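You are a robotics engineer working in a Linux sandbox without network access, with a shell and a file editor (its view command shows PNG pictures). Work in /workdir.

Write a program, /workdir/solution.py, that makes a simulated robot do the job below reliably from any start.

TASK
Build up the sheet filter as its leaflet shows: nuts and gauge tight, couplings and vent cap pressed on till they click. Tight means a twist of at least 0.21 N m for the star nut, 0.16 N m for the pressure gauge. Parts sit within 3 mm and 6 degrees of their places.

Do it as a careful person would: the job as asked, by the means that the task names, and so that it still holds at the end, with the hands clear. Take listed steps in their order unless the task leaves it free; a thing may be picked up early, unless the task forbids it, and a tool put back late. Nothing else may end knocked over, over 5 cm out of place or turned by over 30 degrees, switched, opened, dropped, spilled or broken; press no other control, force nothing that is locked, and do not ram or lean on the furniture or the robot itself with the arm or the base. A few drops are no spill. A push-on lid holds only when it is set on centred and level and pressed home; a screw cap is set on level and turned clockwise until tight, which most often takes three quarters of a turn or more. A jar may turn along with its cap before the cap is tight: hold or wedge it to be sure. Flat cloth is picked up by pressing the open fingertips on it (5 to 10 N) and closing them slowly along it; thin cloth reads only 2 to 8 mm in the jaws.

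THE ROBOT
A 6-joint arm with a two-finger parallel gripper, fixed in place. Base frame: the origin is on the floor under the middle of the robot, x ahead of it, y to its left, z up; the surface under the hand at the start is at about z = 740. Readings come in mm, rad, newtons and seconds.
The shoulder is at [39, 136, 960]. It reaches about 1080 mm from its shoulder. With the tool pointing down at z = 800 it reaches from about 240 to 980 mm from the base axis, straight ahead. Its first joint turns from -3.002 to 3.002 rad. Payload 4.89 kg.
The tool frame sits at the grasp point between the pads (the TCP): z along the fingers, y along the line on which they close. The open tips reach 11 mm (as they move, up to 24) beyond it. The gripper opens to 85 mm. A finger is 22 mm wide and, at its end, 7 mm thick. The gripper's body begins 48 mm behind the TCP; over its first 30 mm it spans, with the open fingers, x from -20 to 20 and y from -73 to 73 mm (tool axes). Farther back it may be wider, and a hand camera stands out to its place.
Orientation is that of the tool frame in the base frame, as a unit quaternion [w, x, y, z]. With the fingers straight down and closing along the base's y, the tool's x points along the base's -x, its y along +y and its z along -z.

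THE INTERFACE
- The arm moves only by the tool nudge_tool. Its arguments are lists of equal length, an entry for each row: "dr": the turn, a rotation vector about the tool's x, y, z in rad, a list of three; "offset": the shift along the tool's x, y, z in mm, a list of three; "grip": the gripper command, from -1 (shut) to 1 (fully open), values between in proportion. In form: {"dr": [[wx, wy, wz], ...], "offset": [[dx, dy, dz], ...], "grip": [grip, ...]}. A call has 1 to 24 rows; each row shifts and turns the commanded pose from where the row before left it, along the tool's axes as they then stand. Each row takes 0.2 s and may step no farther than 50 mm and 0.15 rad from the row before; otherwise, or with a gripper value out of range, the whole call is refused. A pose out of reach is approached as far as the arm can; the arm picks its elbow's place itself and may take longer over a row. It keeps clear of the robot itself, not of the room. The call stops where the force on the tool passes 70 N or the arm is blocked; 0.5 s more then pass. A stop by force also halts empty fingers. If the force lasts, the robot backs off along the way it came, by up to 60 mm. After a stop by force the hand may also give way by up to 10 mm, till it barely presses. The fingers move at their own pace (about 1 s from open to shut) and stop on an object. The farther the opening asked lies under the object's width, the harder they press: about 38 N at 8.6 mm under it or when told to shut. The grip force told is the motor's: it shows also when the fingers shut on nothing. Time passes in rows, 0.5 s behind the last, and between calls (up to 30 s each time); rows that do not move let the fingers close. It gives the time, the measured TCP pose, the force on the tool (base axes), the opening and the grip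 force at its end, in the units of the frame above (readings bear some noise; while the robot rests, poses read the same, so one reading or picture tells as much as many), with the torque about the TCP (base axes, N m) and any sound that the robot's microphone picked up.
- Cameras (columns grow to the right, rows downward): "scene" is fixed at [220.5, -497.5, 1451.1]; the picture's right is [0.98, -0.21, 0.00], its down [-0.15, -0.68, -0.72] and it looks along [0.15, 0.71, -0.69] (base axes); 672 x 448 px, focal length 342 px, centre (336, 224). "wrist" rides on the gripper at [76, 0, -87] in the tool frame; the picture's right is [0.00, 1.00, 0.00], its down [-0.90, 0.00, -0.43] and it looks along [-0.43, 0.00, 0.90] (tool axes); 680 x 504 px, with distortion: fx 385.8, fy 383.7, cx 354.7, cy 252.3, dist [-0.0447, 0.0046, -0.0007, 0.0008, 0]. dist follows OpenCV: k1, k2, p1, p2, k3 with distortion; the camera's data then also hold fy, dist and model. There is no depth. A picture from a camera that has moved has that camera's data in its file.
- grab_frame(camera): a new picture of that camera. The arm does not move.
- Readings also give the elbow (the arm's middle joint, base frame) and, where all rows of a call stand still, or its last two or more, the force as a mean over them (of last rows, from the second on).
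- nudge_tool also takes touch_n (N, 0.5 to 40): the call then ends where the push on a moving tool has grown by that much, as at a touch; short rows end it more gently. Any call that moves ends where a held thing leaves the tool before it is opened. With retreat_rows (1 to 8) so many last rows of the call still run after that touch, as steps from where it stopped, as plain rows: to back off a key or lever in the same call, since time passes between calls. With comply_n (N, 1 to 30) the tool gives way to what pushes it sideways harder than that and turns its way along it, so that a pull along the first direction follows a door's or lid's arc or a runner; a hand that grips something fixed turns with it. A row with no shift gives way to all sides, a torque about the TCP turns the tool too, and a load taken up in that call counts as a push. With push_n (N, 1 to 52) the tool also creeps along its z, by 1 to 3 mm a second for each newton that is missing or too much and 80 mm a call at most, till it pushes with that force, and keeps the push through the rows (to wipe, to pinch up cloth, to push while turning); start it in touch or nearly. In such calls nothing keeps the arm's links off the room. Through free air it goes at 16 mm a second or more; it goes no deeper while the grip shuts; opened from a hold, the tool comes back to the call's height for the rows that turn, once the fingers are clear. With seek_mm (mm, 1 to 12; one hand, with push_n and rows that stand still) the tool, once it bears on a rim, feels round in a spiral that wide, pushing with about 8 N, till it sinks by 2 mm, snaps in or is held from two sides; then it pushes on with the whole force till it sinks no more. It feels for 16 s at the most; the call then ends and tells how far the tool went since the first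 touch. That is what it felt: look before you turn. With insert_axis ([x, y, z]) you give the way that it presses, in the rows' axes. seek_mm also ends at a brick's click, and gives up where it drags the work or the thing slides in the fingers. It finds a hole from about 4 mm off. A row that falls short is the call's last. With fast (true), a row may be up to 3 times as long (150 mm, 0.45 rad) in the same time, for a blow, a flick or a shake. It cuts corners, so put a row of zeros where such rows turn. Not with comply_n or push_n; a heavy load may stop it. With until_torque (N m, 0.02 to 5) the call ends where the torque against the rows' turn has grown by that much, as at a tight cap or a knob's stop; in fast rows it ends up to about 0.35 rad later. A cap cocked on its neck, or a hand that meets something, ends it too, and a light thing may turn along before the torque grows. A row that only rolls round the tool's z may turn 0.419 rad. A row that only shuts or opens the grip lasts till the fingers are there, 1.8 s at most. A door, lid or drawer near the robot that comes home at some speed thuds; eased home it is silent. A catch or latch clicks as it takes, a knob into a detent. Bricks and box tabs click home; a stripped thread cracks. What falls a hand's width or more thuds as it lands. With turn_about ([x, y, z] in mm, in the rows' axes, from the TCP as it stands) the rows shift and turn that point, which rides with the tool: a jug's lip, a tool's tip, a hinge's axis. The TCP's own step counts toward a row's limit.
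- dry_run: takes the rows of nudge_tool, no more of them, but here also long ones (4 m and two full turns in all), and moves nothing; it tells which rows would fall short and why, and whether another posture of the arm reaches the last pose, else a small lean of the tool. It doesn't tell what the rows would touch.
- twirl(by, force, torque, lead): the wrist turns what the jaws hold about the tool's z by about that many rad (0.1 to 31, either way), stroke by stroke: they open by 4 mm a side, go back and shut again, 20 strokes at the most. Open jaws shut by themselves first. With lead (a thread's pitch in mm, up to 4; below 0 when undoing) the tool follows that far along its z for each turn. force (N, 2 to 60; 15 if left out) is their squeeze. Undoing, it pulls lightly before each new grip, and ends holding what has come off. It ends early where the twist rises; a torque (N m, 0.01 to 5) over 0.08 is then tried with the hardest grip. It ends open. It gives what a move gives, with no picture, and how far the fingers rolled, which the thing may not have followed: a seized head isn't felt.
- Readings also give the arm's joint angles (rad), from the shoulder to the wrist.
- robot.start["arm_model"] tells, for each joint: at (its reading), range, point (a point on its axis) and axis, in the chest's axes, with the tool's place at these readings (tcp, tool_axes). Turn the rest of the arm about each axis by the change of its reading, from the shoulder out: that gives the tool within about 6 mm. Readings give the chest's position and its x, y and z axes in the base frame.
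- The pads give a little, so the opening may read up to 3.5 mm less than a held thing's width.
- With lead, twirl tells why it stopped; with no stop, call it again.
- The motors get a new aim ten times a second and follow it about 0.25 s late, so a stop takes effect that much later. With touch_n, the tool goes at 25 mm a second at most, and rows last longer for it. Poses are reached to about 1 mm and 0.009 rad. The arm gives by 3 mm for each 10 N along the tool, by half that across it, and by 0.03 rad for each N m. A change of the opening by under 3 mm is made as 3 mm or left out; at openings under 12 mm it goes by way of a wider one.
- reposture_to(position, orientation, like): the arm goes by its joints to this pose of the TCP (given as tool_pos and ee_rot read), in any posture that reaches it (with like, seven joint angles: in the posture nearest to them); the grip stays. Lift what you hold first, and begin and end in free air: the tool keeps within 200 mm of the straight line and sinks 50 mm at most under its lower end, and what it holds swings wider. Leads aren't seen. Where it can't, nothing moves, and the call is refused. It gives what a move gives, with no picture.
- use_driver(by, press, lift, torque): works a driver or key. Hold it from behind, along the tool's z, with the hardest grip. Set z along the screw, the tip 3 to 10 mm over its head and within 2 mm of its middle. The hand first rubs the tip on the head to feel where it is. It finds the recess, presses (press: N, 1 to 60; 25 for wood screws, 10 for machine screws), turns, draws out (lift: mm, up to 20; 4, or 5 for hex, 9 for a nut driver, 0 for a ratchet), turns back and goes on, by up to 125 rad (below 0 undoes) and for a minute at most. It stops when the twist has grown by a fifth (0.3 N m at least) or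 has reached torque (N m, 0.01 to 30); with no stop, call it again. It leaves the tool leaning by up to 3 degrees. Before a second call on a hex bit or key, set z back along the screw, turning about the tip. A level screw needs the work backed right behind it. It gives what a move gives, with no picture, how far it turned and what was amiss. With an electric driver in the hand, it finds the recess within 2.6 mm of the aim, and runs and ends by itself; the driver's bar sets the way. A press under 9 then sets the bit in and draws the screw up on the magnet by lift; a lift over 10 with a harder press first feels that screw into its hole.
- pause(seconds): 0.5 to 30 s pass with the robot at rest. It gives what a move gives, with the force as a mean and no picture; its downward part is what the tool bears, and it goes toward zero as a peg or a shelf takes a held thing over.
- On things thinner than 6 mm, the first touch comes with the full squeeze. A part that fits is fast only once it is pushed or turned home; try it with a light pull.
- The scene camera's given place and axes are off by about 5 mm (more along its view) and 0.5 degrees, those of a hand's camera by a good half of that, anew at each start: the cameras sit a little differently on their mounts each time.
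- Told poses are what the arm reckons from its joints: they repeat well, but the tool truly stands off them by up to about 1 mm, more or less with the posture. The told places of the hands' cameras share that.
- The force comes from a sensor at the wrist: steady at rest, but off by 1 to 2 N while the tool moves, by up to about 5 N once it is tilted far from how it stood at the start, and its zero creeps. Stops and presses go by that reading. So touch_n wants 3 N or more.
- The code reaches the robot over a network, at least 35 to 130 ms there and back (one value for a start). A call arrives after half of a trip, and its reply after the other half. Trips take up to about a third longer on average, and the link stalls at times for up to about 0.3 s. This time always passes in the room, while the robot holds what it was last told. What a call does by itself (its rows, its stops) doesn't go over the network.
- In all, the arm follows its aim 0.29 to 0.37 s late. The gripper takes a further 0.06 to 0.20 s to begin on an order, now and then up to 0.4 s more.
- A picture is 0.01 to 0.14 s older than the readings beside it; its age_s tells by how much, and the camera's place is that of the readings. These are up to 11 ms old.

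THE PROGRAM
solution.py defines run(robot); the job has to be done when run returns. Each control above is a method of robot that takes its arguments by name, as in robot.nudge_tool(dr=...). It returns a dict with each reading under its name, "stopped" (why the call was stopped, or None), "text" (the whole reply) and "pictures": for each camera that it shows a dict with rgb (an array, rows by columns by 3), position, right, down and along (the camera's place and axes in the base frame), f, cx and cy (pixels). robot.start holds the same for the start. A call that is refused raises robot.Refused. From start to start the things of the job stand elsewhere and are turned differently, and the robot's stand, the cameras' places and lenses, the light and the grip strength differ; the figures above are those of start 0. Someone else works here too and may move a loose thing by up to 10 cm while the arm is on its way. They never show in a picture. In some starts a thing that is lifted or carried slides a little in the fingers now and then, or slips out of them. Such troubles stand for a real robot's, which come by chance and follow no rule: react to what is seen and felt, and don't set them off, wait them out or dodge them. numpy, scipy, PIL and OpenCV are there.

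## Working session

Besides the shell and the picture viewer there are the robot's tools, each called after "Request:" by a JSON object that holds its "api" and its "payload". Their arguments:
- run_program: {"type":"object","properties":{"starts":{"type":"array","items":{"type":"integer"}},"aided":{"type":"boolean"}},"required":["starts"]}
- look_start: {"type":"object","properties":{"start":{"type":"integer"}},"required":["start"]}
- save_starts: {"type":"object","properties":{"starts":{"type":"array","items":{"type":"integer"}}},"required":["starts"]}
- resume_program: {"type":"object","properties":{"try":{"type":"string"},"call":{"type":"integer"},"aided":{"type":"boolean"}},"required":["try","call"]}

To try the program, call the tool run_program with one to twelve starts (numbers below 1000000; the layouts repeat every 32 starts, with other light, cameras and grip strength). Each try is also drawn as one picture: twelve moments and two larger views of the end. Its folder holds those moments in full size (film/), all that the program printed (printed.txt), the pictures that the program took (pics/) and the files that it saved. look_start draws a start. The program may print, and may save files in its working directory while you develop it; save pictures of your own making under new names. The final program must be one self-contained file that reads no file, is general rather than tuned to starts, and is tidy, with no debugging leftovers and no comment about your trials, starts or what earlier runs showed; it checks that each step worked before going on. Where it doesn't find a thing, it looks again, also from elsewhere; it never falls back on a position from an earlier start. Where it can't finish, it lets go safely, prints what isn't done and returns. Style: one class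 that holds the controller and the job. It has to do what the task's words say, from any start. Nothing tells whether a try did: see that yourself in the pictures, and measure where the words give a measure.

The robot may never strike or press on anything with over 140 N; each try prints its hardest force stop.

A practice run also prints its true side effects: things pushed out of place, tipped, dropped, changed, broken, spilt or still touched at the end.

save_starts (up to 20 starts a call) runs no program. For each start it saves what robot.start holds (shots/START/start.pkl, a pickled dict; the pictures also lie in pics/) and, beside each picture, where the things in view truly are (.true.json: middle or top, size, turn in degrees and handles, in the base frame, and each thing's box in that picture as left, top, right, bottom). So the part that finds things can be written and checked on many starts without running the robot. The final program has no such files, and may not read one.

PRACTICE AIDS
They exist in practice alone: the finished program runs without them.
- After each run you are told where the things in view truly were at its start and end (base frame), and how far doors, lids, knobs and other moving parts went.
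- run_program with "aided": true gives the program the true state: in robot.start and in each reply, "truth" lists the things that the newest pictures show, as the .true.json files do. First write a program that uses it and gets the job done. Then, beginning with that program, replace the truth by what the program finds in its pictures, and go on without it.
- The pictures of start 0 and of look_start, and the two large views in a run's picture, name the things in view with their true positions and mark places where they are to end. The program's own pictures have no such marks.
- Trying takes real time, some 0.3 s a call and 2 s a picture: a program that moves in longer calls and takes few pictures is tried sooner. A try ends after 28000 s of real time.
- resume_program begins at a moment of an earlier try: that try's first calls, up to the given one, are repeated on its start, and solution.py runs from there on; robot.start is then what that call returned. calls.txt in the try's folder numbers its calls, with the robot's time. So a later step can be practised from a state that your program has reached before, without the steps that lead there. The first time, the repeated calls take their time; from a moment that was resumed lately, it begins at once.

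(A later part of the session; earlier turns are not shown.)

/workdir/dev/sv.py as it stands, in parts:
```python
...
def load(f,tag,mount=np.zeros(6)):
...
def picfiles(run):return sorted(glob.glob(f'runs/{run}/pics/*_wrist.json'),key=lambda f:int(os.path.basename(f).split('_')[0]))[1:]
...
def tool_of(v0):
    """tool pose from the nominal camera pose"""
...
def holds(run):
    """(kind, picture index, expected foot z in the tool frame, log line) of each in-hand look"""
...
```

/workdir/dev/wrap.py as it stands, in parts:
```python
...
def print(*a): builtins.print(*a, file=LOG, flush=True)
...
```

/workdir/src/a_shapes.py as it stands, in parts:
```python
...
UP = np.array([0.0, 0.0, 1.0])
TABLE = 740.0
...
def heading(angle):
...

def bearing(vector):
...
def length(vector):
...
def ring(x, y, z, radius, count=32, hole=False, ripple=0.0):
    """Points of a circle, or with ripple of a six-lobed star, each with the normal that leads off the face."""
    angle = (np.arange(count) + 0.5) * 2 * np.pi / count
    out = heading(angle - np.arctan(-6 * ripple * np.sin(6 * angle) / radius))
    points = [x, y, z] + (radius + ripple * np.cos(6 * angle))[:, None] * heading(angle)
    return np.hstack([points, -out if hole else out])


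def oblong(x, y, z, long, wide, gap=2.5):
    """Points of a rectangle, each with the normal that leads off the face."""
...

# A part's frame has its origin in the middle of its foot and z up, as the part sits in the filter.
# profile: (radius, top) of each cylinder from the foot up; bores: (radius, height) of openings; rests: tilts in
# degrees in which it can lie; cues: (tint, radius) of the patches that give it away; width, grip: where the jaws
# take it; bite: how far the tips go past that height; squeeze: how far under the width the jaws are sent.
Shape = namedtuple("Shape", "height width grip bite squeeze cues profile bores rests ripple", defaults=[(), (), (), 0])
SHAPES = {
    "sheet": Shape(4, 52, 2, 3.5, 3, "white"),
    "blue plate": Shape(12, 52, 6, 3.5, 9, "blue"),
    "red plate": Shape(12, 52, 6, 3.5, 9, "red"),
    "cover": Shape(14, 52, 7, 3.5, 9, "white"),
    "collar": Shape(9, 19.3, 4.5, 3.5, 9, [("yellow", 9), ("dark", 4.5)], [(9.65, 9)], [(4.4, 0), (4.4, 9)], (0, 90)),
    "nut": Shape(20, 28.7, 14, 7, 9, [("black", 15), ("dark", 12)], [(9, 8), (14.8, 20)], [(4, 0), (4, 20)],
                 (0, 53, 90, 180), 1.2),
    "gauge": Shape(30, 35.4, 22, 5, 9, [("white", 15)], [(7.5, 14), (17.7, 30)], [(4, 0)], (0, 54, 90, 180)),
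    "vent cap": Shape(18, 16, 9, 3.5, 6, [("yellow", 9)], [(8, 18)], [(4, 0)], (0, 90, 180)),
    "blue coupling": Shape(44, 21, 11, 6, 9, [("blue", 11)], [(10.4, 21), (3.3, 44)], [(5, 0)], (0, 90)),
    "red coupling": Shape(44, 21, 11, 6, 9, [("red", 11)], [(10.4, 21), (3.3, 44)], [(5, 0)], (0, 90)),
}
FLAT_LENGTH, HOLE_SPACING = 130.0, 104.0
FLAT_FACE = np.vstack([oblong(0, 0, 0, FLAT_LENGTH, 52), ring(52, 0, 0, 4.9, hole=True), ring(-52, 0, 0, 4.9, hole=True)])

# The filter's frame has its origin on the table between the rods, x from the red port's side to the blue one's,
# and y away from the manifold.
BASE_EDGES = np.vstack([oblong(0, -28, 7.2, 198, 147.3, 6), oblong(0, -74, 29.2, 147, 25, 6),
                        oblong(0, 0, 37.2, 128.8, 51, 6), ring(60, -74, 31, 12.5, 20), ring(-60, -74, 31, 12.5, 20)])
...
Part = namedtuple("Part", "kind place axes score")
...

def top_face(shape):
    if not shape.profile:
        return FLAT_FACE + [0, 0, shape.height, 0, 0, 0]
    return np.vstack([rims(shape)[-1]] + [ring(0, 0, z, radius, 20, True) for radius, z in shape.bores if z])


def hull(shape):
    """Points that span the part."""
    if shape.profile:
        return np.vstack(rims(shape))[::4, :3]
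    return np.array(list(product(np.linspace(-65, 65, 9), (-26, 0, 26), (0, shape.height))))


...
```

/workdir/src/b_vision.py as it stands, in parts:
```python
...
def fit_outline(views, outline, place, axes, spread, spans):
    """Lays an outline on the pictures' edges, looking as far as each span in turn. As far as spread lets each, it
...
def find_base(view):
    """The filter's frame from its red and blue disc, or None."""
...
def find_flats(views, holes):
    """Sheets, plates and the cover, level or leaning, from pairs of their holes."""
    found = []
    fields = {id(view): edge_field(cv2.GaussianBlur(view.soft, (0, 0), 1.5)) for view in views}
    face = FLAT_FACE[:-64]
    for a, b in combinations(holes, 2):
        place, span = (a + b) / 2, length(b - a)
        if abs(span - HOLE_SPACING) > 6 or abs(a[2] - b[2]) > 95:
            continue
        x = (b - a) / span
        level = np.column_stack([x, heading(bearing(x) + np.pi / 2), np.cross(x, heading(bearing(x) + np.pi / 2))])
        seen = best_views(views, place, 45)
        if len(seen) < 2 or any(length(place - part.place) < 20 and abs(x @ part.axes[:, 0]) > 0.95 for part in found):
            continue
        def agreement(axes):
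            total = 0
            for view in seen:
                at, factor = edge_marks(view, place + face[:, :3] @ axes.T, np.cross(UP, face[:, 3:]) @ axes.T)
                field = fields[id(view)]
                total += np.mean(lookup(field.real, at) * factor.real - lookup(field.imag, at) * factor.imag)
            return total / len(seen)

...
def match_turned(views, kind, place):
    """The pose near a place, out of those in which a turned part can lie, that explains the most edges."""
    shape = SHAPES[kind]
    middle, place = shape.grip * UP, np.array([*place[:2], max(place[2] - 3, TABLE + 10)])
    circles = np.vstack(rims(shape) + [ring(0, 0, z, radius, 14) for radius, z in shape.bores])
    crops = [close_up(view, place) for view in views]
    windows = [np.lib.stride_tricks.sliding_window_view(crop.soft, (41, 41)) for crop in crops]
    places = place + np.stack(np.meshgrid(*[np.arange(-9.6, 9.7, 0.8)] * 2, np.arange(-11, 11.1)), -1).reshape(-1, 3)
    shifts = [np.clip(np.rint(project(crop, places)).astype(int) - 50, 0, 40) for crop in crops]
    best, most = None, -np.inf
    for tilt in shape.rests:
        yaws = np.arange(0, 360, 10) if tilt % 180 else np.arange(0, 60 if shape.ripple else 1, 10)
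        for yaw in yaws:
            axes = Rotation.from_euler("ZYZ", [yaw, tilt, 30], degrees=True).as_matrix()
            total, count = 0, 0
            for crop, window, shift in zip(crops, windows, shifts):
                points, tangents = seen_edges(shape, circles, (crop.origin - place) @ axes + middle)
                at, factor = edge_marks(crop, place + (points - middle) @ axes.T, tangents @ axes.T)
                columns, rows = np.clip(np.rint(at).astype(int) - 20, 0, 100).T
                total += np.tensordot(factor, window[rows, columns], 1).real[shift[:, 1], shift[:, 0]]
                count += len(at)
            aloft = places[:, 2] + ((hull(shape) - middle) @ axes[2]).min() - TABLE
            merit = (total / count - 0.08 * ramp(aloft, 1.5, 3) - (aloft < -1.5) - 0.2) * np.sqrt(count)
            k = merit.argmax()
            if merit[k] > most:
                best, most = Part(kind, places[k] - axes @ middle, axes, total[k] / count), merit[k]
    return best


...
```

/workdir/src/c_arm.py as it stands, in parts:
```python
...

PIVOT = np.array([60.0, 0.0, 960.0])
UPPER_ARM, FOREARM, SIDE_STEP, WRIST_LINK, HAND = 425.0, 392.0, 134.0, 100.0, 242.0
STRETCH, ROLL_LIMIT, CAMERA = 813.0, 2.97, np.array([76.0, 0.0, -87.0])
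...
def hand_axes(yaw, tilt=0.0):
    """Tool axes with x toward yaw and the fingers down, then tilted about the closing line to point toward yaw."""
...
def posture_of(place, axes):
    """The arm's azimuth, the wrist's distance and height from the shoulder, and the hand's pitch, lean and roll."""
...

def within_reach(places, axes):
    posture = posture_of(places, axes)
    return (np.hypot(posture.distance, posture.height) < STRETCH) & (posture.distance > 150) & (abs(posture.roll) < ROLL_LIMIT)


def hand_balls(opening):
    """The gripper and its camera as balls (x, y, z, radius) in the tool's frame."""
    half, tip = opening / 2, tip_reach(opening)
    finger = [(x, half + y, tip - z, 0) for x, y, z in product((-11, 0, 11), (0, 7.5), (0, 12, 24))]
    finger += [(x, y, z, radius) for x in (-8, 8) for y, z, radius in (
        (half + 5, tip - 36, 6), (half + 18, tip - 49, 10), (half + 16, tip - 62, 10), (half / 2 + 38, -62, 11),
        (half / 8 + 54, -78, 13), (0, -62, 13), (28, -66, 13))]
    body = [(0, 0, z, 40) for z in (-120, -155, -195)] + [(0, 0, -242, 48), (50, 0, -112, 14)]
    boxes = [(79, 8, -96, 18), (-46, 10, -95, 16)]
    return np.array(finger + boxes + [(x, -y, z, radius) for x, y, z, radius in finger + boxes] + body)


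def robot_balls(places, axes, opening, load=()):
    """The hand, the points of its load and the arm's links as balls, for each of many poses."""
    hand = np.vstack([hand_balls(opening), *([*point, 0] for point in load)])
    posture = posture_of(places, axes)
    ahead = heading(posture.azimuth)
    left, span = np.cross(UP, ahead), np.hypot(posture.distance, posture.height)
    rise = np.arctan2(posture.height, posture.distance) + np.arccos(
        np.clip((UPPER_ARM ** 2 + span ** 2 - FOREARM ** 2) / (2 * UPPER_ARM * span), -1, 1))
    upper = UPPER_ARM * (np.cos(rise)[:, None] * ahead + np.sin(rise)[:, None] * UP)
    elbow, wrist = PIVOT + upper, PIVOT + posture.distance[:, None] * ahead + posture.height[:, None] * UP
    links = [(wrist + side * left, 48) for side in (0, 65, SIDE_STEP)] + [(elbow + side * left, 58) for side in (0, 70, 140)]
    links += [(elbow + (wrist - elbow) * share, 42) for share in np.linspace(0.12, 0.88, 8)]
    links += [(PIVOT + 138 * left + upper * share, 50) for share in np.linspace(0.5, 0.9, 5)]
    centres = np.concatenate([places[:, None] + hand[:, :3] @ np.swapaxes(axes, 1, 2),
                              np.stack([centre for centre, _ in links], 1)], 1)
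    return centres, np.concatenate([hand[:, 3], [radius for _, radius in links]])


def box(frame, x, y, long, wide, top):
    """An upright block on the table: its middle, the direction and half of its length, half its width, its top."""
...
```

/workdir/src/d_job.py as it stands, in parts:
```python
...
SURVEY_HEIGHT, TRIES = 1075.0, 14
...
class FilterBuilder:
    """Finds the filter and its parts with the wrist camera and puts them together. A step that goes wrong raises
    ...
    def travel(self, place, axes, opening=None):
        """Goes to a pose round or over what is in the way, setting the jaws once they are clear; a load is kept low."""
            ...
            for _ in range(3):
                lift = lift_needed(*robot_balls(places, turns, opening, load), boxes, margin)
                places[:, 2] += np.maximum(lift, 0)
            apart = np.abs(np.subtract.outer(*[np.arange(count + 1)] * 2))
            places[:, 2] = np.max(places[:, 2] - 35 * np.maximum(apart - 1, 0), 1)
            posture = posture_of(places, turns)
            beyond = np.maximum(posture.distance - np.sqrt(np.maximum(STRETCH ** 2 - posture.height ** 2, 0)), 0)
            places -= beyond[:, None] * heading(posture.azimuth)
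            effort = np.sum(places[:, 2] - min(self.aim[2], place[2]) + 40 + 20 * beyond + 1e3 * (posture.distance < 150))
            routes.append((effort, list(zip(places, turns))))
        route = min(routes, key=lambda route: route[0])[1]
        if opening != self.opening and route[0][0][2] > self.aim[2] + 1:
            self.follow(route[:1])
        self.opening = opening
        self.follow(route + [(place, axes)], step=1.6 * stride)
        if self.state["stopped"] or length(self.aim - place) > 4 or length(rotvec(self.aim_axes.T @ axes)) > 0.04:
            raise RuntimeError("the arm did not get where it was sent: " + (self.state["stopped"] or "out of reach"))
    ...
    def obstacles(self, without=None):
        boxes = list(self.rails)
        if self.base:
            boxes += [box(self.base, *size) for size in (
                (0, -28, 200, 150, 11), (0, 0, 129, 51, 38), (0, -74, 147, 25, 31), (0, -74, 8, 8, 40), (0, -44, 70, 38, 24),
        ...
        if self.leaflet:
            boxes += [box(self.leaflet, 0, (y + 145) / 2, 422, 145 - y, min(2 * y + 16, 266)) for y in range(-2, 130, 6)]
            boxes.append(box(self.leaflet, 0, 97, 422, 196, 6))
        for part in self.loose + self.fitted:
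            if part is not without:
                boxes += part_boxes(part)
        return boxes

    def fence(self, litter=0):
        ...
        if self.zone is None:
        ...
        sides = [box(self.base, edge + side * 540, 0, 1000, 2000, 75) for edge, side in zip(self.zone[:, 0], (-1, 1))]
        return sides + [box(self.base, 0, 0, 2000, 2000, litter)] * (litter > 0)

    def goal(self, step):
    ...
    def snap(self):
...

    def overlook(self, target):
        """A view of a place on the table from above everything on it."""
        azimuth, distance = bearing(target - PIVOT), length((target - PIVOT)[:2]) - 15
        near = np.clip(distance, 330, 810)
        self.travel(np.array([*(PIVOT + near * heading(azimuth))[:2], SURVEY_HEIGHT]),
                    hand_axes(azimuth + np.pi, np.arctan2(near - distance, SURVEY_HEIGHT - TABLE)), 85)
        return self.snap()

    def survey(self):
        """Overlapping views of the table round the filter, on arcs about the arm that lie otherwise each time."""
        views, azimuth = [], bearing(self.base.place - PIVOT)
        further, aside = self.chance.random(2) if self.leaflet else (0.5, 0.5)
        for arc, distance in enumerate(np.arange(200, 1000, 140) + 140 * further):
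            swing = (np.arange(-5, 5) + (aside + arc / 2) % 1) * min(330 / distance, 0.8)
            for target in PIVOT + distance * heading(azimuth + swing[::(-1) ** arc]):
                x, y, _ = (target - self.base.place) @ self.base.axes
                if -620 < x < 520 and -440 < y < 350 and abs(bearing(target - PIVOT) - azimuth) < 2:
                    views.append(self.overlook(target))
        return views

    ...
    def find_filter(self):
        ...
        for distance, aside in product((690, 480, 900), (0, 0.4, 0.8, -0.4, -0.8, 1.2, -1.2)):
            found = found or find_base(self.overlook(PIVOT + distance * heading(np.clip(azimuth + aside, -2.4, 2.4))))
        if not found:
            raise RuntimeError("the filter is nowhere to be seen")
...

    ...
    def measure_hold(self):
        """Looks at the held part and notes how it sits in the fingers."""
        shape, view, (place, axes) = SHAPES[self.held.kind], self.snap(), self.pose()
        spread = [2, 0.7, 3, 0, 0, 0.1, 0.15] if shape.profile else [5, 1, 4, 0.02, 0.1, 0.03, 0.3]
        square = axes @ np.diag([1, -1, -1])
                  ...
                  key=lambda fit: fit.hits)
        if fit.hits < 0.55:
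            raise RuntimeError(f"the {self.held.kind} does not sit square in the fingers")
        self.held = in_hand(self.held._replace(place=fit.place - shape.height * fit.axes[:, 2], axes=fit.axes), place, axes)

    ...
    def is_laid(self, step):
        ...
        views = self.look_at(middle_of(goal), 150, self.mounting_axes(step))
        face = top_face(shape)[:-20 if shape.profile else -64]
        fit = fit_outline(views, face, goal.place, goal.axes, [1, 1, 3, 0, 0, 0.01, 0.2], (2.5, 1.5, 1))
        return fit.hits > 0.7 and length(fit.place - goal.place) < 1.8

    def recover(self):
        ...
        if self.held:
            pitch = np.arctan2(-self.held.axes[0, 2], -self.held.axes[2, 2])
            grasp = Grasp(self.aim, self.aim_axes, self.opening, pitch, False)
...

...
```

View /workdir/dev/o.png

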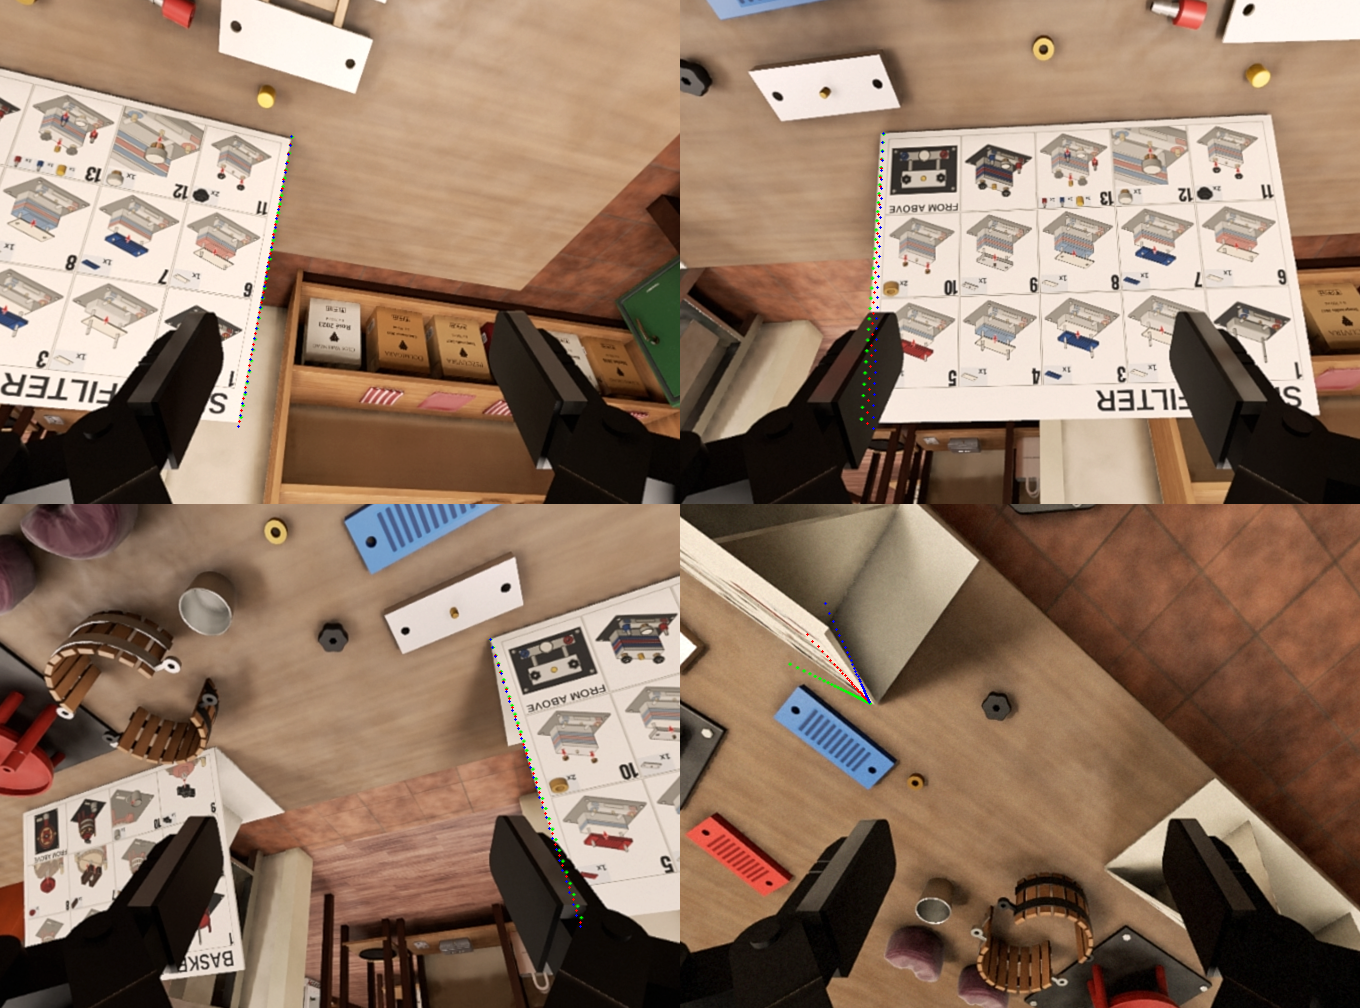

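```bash
cd /workdir && cat > dev/ed.py <<'EOF'
A,V,C,J='src/a_shapes.py','src/b_vision.py','src/c_arm.py','src/d_job.py'
def sub(f,a,b):
    s=open(f).read();assert s.count(a)==1,(f,a[:60],s.count(a));open(f,'w').write(s.replace(a,b))
def between(f,a,b,new):
    s=open(f).read();i=s.index(a);j=s.index(b,i);open(f,'w').write(s[:i]+new+s[j:])
EOF
python - <<'EOF'
from dev.ed import *
sub(A,'''    out = heading(angle - np.arctan(-6 * ripple * np.sin(6 * angle) / radius))
    points = [x, y, z] + (radius + ripple * np.cos(6 * angle))''','''    out = heading(angle - np.arctan2(6 * ripple * np.sin(6 * angle), radius))
    points = [x, y, z] + (radius - ripple * np.cos(6 * angle))''')
between(A,"# A part's frame has","FLAT_LENGTH,",'''# A part's frame has its origin in the middle of its foot and z up, as the part sits in the filter.
# width, grip: how wide and at what height the jaws take it; bite: how far the tips go past that height;
# squeeze: how far under the width the jaws are sent; cues: (tint, radius) of the patches that give it away;
# profile: (radius, top) of each cylinder from the foot up; face: (outer radius, inner radius, height) of the edges
# seen from above; bores: (radius, height) of openings; rests: tilts in degrees in which it can lie.
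Shape = namedtuple("Shape", "height width grip bite squeeze cues profile face bores rests ripple",
                   defaults=[(), (), (), (), (), 0])
COUPLING = Shape(44, 21, 11, 6, 9, (), [(10.4, 21), (3.3, 44)], (4.3, 3, 43.5), [(5, 0)], (0, 90))
SHAPES = {
    "sheet": Shape(4, 52, 2, 3.5, 3),
    "blue plate": Shape(12, 52, 6, 3.5, 9),
    "red plate": Shape(12, 52, 6, 3.5, 9),
    "cover": Shape(14, 52, 7, 3.5, 9),
    "collar": Shape(9, 19.3, 4.5, 3.5, 9, [("yellow", 9), ("dark", 4.5)], [(9.65, 9)], (9.55, 4.4, 9),
                    [(4.4, 0), (4.4, 9)], (0, 90)),
    "nut": Shape(20, 28.7, 14, 7, 9, [("black", 15), ("dark", 12)], [(9, 8), (14.8, 20)], (14, 3.8, 20),
                 [(4, 0), (4, 20)], (0, 53, 90, 180), 1.2),
    "gauge": Shape(30, 35.4, 22, 5, 9, [("white", 15)], [(7.5, 14), (17.7, 30)], (16.3, 1.45, 30),
                   [(4, 0)], (0, 54, 90, 180)),
    "vent cap": Shape(18, 16, 9, 3.5, 6, [("yellow", 9)], [(8, 18)], (7.1, 0, 16), [(4, 0)], (0, 90, 180)),
    "blue coupling": COUPLING._replace(cues=[("blue", 11)]),
    "red coupling": COUPLING._replace(cues=[("red", 11)]),
}
''')
between(A,"def top_face(","def hull(",'''def top_face(shape, holes=True):
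    """The edges that show from above."""
    if not shape.profile:
        return (FLAT_FACE if holes else FLAT_RIM) + [0, 0, shape.height, 0, 0, 0]
    outer, inner, z = shape.face
    return np.vstack([ring(0, 0, z, outer, 48, ripple=shape.ripple)] + [ring(0, 0, z, inner, 20, True)] * (holes and inner > 0))


''')
sub(A,'''FLAT_FACE = np.vstack([oblong(0, 0, 0, FLAT_LENGTH, 52), ring(52,''','''FLAT_RIM = oblong(0, 0, 0, FLAT_LENGTH, 52)
FLAT_FACE = np.vstack([FLAT_RIM, ring(52,''')
sub(V,"    face = FLAT_FACE[:-64]\n","")
sub(V,"place + face[:, :3] @ axes.T, np.cross(UP, face[:, 3:]) @ axes.T)","place + FLAT_RIM[:, :3] @ axes.T, np.cross(UP, FLAT_RIM[:, 3:]) @ axes.T)")
sub(V,"(aloft < -1.5)","(aloft < -1.5 - shape.ripple)")
between(C,"def within_reach(","def hand_balls(",'''def elbow_of(posture):
    """The elbow's distance and height from the shoulder."""
    span = np.hypot(posture.distance, posture.height)
    rise = np.arctan2(posture.height, posture.distance) + np.arccos(
        np.clip((UPPER_ARM ** 2 + span ** 2 - FOREARM ** 2) / (2 * UPPER_ARM * span), -1, 1))
    return UPPER_ARM * np.cos(rise), UPPER_ARM * np.sin(rise)


def clear_of_body(posture):
    """Whether the arm keeps off its own shoulder and off the mast on its stand."""
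    ahead = heading(posture.azimuth)
    along, aside = ahead @ (MAST - PIVOT), np.cross(UP, ahead) @ (MAST - PIVOT)
    gap = np.hypot(np.maximum(np.minimum(elbow_of(posture)[0], 0) - along, 0), aside - np.clip(aside, 0, 140))
    return (gap > 125) & (posture.distance > 150)


def within_reach(places, axes):
    posture = posture_of(places, axes)
    return (np.hypot(posture.distance, posture.height) < STRETCH) & (abs(posture.roll) < ROLL_LIMIT) & clear_of_body(posture)


''')
sub(C,"PIVOT = np.array([60.0, 0.0, 960.0])","PIVOT, MAST = np.array([60.0, 0.0, 960.0]), np.array([-95.0, -172.0, 960.0])")
between(C,"    left, span = np.cross","    centres = np.conc",'''    left, (out, up) = np.cross(UP, ahead), elbow_of(posture)
    upper = out[:, None] * ahead + up[:, None] * UP
    elbow, wrist = PIVOT + upper, PIVOT + posture.distance[:, None] * ahead + posture.height[:, None] * UP
    links = [(wrist + side * left, radius) for side, radius in ((0, 74), (65, 68), (SIDE_STEP, 64))]
    links += [(elbow + side * left, 78) for side in (0, 70, 140)]
    links += [(elbow + (wrist - elbow) * share, 72) for share in np.linspace(0.12, 0.88, 8)]
    links += [(PIVOT + 138 * left + upper * share, 72) for share in np.linspace(0.5, 0.9, 5)]
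''')
sub(J,"20 * beyond + 1e3 * (posture.distance < 150))","20 * beyond + 1e3 * ~clear_of_body(posture))")
sub(J,'''            boxes += [box(self.leaflet, 0, (y + 145) / 2, 422, 145 - y, min(2 * y + 16, 266)) for y in range(-2, 130, 6)]
            boxes.append(box(self.leaflet, 0, 97, 422, 196, 6))
''','''            boxes += [box(self.leaflet, 0, (y + 168) / 2, 426, 168 - y, min(1.75 * y + 16, 266)) for y in range(-2, 150, 6)]
            boxes.append(box(self.leaflet, 0, 150, 426, 96, 130))
''')
sub(J,'''        return sides + [box''','''        sides += [box(self.leaflet, side * 1030, 170, 1000, 260, 266) for side in (-1, 1)]
        return sides + [box''')
between(J,"    def overlook(self, target):","    def survey(",'''    def overlook(self, target):
        """A view of a place on the table from above everything on it, in a list that is empty if the arm cannot go there."""
        azimuth, distance = bearing(target - PIVOT), length((target - PIVOT)[:2]) - 15
        near = np.clip(distance, 450, 810)
        place = np.array([*(PIVOT + near * heading(azimuth))[:2], SURVEY_HEIGHT])
        axes = hand_axes(azimuth + np.pi, np.arctan2(near - distance, SURVEY_HEIGHT - TABLE))
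        if not within_reach(place, axes):
            return []
        try:
            self.travel(place, axes, 85)
        except RuntimeError as trouble:
            print(f"A view is left out: {trouble}")
            return []
        return [self.snap()]

''')
sub(J,"                    views.append(self.overlook(target))","                    views += self.overlook(target)")
sub(J,'''            found = found or find_base(self.overlook(PIVOT + distance * heading(np.clip(azimuth + aside, -2.4, 2.4))))
''','''            for view in [] if found else self.overlook(PIVOT + distance * heading(azimuth + aside)):
                found = find_base(view)
''')
between(J,"        spread = [2, 0.7, 3, 0, 0, 0.1, 0.15]","        if fit.hits < 0.55:",'''        spread = [1, 0.7, 1.5, 0, 0, 0.1, 1] if shape.profile else [5, 1, 4, 0.02, 0.1, 0.03, 0.3]
        foot, square, slid = place + axes @ self.held.place, axes @ np.diag([1, -1, -1]), axes[:, 2 if shape.profile else 0]
        fits = [fit_outline([view], top_face(shape), foot + shift * slid, square, spread, (3, 2, 1.2, 0.8)) for shift in (0, -5, 5)]
        fit = fits[np.argmax([fit.hits for fit in fits] + np.array([0.1, 0, 0]))]
''')
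sub(J,"self.held._replace(place=fit.place - shape.height * fit.axes[:, 2], axes=fit.axes), place, axes)","self.held._replace(place=fit.place, axes=fit.axes), place, axes)")
sub(J,"        face = top_face(shape)[:-20 if shape.profile else -64]\n        fit = fit_outline(views, face, goal.place","        fit = fit_outline(views, top_face(shape, holes=False), goal.place")
sub(J,"np.arctan2(-self.held.axes[0, 2], -self.held.axes[2, 2])","np.arctan2(self.held.axes[0, 2], -self.held.axes[2, 2])")
EOF
cat > dev/t2.py <<'EOF'
from dev.sv import *
for run in('025_start1','025_start7','025_start21'):
    c=pickle.load(open(f'runs/{run}/cal.pkl','rb'));F=picfiles(run);s=''
    for kind,k,z,l in holds(run):
        b=FilterBuilder(R());b.snap=lambda:pic(F[k],c['mount']);b.pose=lambda:tool_of(pic(F[k]));b.held=Part(kind,np.array([0,0,z]),np.diag([1.,-1,-1]),1)
        if kind=='nut':continue
        try:b.measure_hold();s+=f' {kind[:6]} {(b.held.place-[0,0,z]).round(1)}'
        except RuntimeError as e:s+=str(e)
    print(s)
EOF
export OMP_NUM_THREADS=1 OPENBLAS_NUM_THREADS=1; python -m dev.t2; grep -h "RAISED\|^[a-z]\|drag\|70 N" runs/025_start21/log.txt | cut -c1-250
```

```text
 sheet [-0.5 -0.1  0.3] blue p [-0.1  0.   0.8] sheet [-0.7 -0.1  0. ] red pl [-0.  -0.1  0.5] sheet [ 0.4 -0.2  0.1] blue p [-0.   0.   0.6] sheet [-0.2 -0.2  2.9] cover [-0.6 -0.1  0. ] collar [-0.4 -0.2  0.2] collar [ 0.5 -0.2  0.1] gauge [-0.6 -0.1  1.5] vent c [-1.  -0.4 -1.6] blue c [-0.8 -0.2 -0.4] red co [-0.9 -0.3 -0.1]
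 sheet [-0.6  0.1 -0.2] blue p [0.2 0.  1. ] sheet [-0.9  0.1  0.4] red pl [0.3 0.1 0.7] sheet [-1.2  0.1  0.6] blue p [-0.  0.  1.] sheet [-0.6  0.1  1. ] cover [-1.1  0.1  0.3] collar [0.6 0.1 0.4] collar [0.3 0.1 0.2] gauge [-1.   0.1 -0.4] vent c [-1.3  0.2 -2.2]
 sheet [ 0.3 -0.1  0.8] blue p [-0.7 -0.1  0.8] sheet [-0.3 -0.1  0.1] red pl [ 0.2 -0.1  0.2] sheet [ 0.9 -0.2  0.4] blue p [-1.4 -0.1  0.8] sheet [ 0.9 -0.1  0.4] cover [-0.7 -0.1  0.3] collar [-0.5 -0.1 -0.2] collar [ 0.1 -0.2  0.1] gauge [-0.8 -0.1  1.4] vent c [-1.3 -0.2 -2.1] blue c [-0.9 -0.1 -1.1] red co [-0.6 -0.1  0. ]
  drag(<blue plate [997.2 400.  740. ] z[  0   0 100] yaw-51 s1.00>) #64-68 pic26-26 t=157 cpu=0.2 ->  
      #533 nudge_tool {'push_n': 52} p=[538.8 482.2 837.6] F=[-2.6 -1.5  2.3] w=0.0 gf=41.9 stopped in row 6: the force on the tool passed its limit at 70 N (the  heard: snap
```

```bash
cd /workdir && wc -l src/*.py dev/*.py && cat mk.sh && cat src/a_shapes.py
```

```text
   134 src/a_shapes.py
   304 src/b_vision.py
   147 src/c_arm.py
   615 src/d_job.py
    56 dev/ba.py
    18 dev/col.py
   101 dev/core.py
     9 dev/e1.py
    32 dev/e_survey.py
     5 dev/ed.py
    33 dev/lay.py
   138 dev/lib0.py
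   106 dev/lib1.py
    18 dev/mont.py
    24 dev/rect.py
    63 dev/sv.py
    13 dev/t.py
     9 dev/t2.py
    16 dev/t3.py
    10 dev/tab.py
    26 dev/tab2.py
    11 dev/tab3.py
    24 dev/tri.py
   199 dev/vis.py
    12 dev/vw.py
    72 dev/wrap.py
    11 dev/x1.py
  2206 total
# mk.sh        -> development build with tracing;  mk.sh final -> clean build
if [ "$1" = final ]; then cat src/[a-z]_*.py > solution.py; else cat src/[a-z]_*.py dev/wrap.py > solution.py; fi
python -c "import ast;ast.parse(open('solution.py').read())" && wc solution.py
"""Builds up the sheet filter as its leaflet shows. Lengths are in mm, angles in rad."""
from collections import namedtuple
from itertools import combinations, product

import cv2
import numpy as np
from scipy.spatial.transform import Rotation

UP = np.array([0.0, 0.0, 1.0])
TABLE = 740.0


# ---------------------------------------------------------------- geometry

def turn(rotvec):
    return Rotation.from_rotvec(rotvec).as_matrix()


def rotvec(axes):
    return Rotation.from_matrix(axes).as_rotvec()


def heading(angle):
    return np.stack([np.cos(angle), np.sin(angle), np.zeros_like(angle)], -1)


def bearing(vector):
    return np.arctan2(vector[..., 1], vector[..., 0])


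def length(vector):
    return np.linalg.norm(vector, axis=-1)


def ramp(value, low, high):
    return np.clip((value - low) / (high - low), 0, 1)


def ring(x, y, z, radius, count=32, hole=False, ripple=0.0):
    """Points of a circle, or with ripple of a six-lobed star, each with the normal that leads off the face."""
    angle = (np.arange(count) + 0.5) * 2 * np.pi / count
    out = heading(angle - np.arctan2(6 * ripple * np.sin(6 * angle), radius))
    points = [x, y, z] + (radius - ripple * np.cos(6 * angle))[:, None] * heading(angle)
    return np.hstack([points, -out if hole else out])


def oblong(x, y, z, long, wide, gap=2.5):
    """Points of a rectangle, each with the normal that leads off the face."""
    rows = []
    for out, reach, side in zip(heading(np.arange(4) * np.pi / 2), [long, wide] * 2, [wide, long] * 2):
        for along in np.linspace(2 - side / 2, side / 2 - 2, round(side / gap)):
            rows.append([*([x, y, z] + out * reach / 2 + np.cross(UP, out) * along), *out])
    return np.array(rows)


# ---------------------------------------------------------------- the parts

# A part's frame has its origin in the middle of its foot and z up, as the part sits in the filter.
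# width, grip: how wide and at what height the jaws take it; bite: how far the tips go past that height;
# squeeze: how far under the width the jaws are sent; cues: (tint, radius) of the patches that give it away;
# profile: (radius, top) of each cylinder from the foot up; face: (outer radius, inner radius, height) of the edges
# seen from above; bores: (radius, height) of openings; rests: tilts in degrees in which it can lie.
Shape = namedtuple("Shape", "height width grip bite squeeze cues profile face bores rests ripple",
                   defaults=[(), (), (), (), (), 0])
COUPLING = Shape(44, 21, 11, 6, 9, (), [(10.4, 21), (3.3, 44)], (4.3, 3, 43.5), [(5, 0)], (0, 90))
SHAPES = {
    "sheet": Shape(4, 52, 2, 3.5, 3),
    "blue plate": Shape(12, 52, 6, 3.5, 9),
    "red plate": Shape(12, 52, 6, 3.5, 9),
    "cover": Shape(14, 52, 7, 3.5, 9),
    "collar": Shape(9, 19.3, 4.5, 3.5, 9, [("yellow", 9), ("dark", 4.5)], [(9.65, 9)], (9.55, 4.4, 9),
                    [(4.4, 0), (4.4, 9)], (0, 90)),
    "nut": Shape(20, 28.7, 14, 7, 9, [("black", 15), ("dark", 12)], [(9, 8), (14.8, 20)], (14, 3.8, 20),
                 [(4, 0), (4, 20)], (0, 53, 90, 180), 1.2),
    "gauge": Shape(30, 35.4, 22, 5, 9, [("white", 15)], [(7.5, 14), (17.7, 30)], (16.3, 1.45, 30),
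                   [(4, 0)], (0, 54, 90, 180)),
    "vent cap": Shape(18, 16, 9, 3.5, 6, [("yellow", 9)], [(8, 18)], (7.1, 0, 16), [(4, 0)], (0, 90, 180)),
    "blue coupling": COUPLING._replace(cues=[("blue", 11)]),
    "red coupling": COUPLING._replace(cues=[("red", 11)]),
}
FLAT_LENGTH, HOLE_SPACING = 130.0, 104.0
FLAT_RIM = oblong(0, 0, 0, FLAT_LENGTH, 52)
FLAT_FACE = np.vstack([FLAT_RIM, ring(52, 0, 0, 4.9, hole=True), ring(-52, 0, 0, 4.9, hole=True)])

# The filter's frame has its origin on the table between the rods, x from the red port's side to the blue one's,
# and y away from the manifold.
BASE_EDGES = np.vstack([oblong(0, -28, 7.2, 198, 147.3, 6), oblong(0, -74, 29.2, 147, 25, 6),
                        oblong(0, 0, 37.2, 128.8, 51, 6), ring(60, -74, 31, 12.5, 20), ring(-60, -74, 31, 12.5, 20)])
BASE_MARKS = np.vstack([ring(52, 0, 128, 3.3), ring(-52, 0, 128, 3.3), ring(60, -74, 44, 4.1, 20),
                        ring(-60, -74, 44, 4.1, 20), ring(0, -74, 39.4, 3, 12)])
Part = namedtuple("Part", "kind place axes score")


def rims(shape):
    """The circles of a turned part, the top face's last."""
    rows, low = [], 0
    for radius, top in shape.profile:
        ripple = shape.ripple * (top == shape.height)
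        rows += [ring(0, 0, z, radius, round(3.3 * radius), ripple=ripple) for z in (low, top)]
        low = top
    return rows


def top_face(shape, holes=True):
    """The edges that show from above."""
    if not shape.profile:
        return (FLAT_FACE if holes else FLAT_RIM) + [0, 0, shape.height, 0, 0, 0]
    outer, inner, z = shape.face
    return np.vstack([ring(0, 0, z, outer, 48, ripple=shape.ripple)] + [ring(0, 0, z, inner, 20, True)] * (holes and inner > 0))


def hull(shape):
    """Points that span the part."""
    if shape.profile:
        return np.vstack(rims(shape))[::4, :3]
    return np.array(list(product(np.linspace(-65, 65, 9), (-26, 0, 26), (0, shape.height))))


def middle_of(part):
    """The point of a part's axis at which the jaws take it."""
    return part.place + SHAPES[part.kind].grip * part.axes[:, 2]


def in_hand(part, place, axes):
    """The part in the frame of a tool with that pose."""
    return part._replace(place=(part.place - place) @ axes, axes=axes.T @ part.axes)


def settled(part):
    """The part as it must lie if it is nearly level, or nearly on the table."""
    if part.axes[2, 2] > 0.998:
        part = part._replace(axes=turn(UP * bearing(part.axes[:, 0])))
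    aloft = part.place[2] + (hull(SHAPES[part.kind]) @ part.axes[2]).min() - TABLE
    return part._replace(place=part.place - aloft * UP) if aloft < 2.5 else part
```

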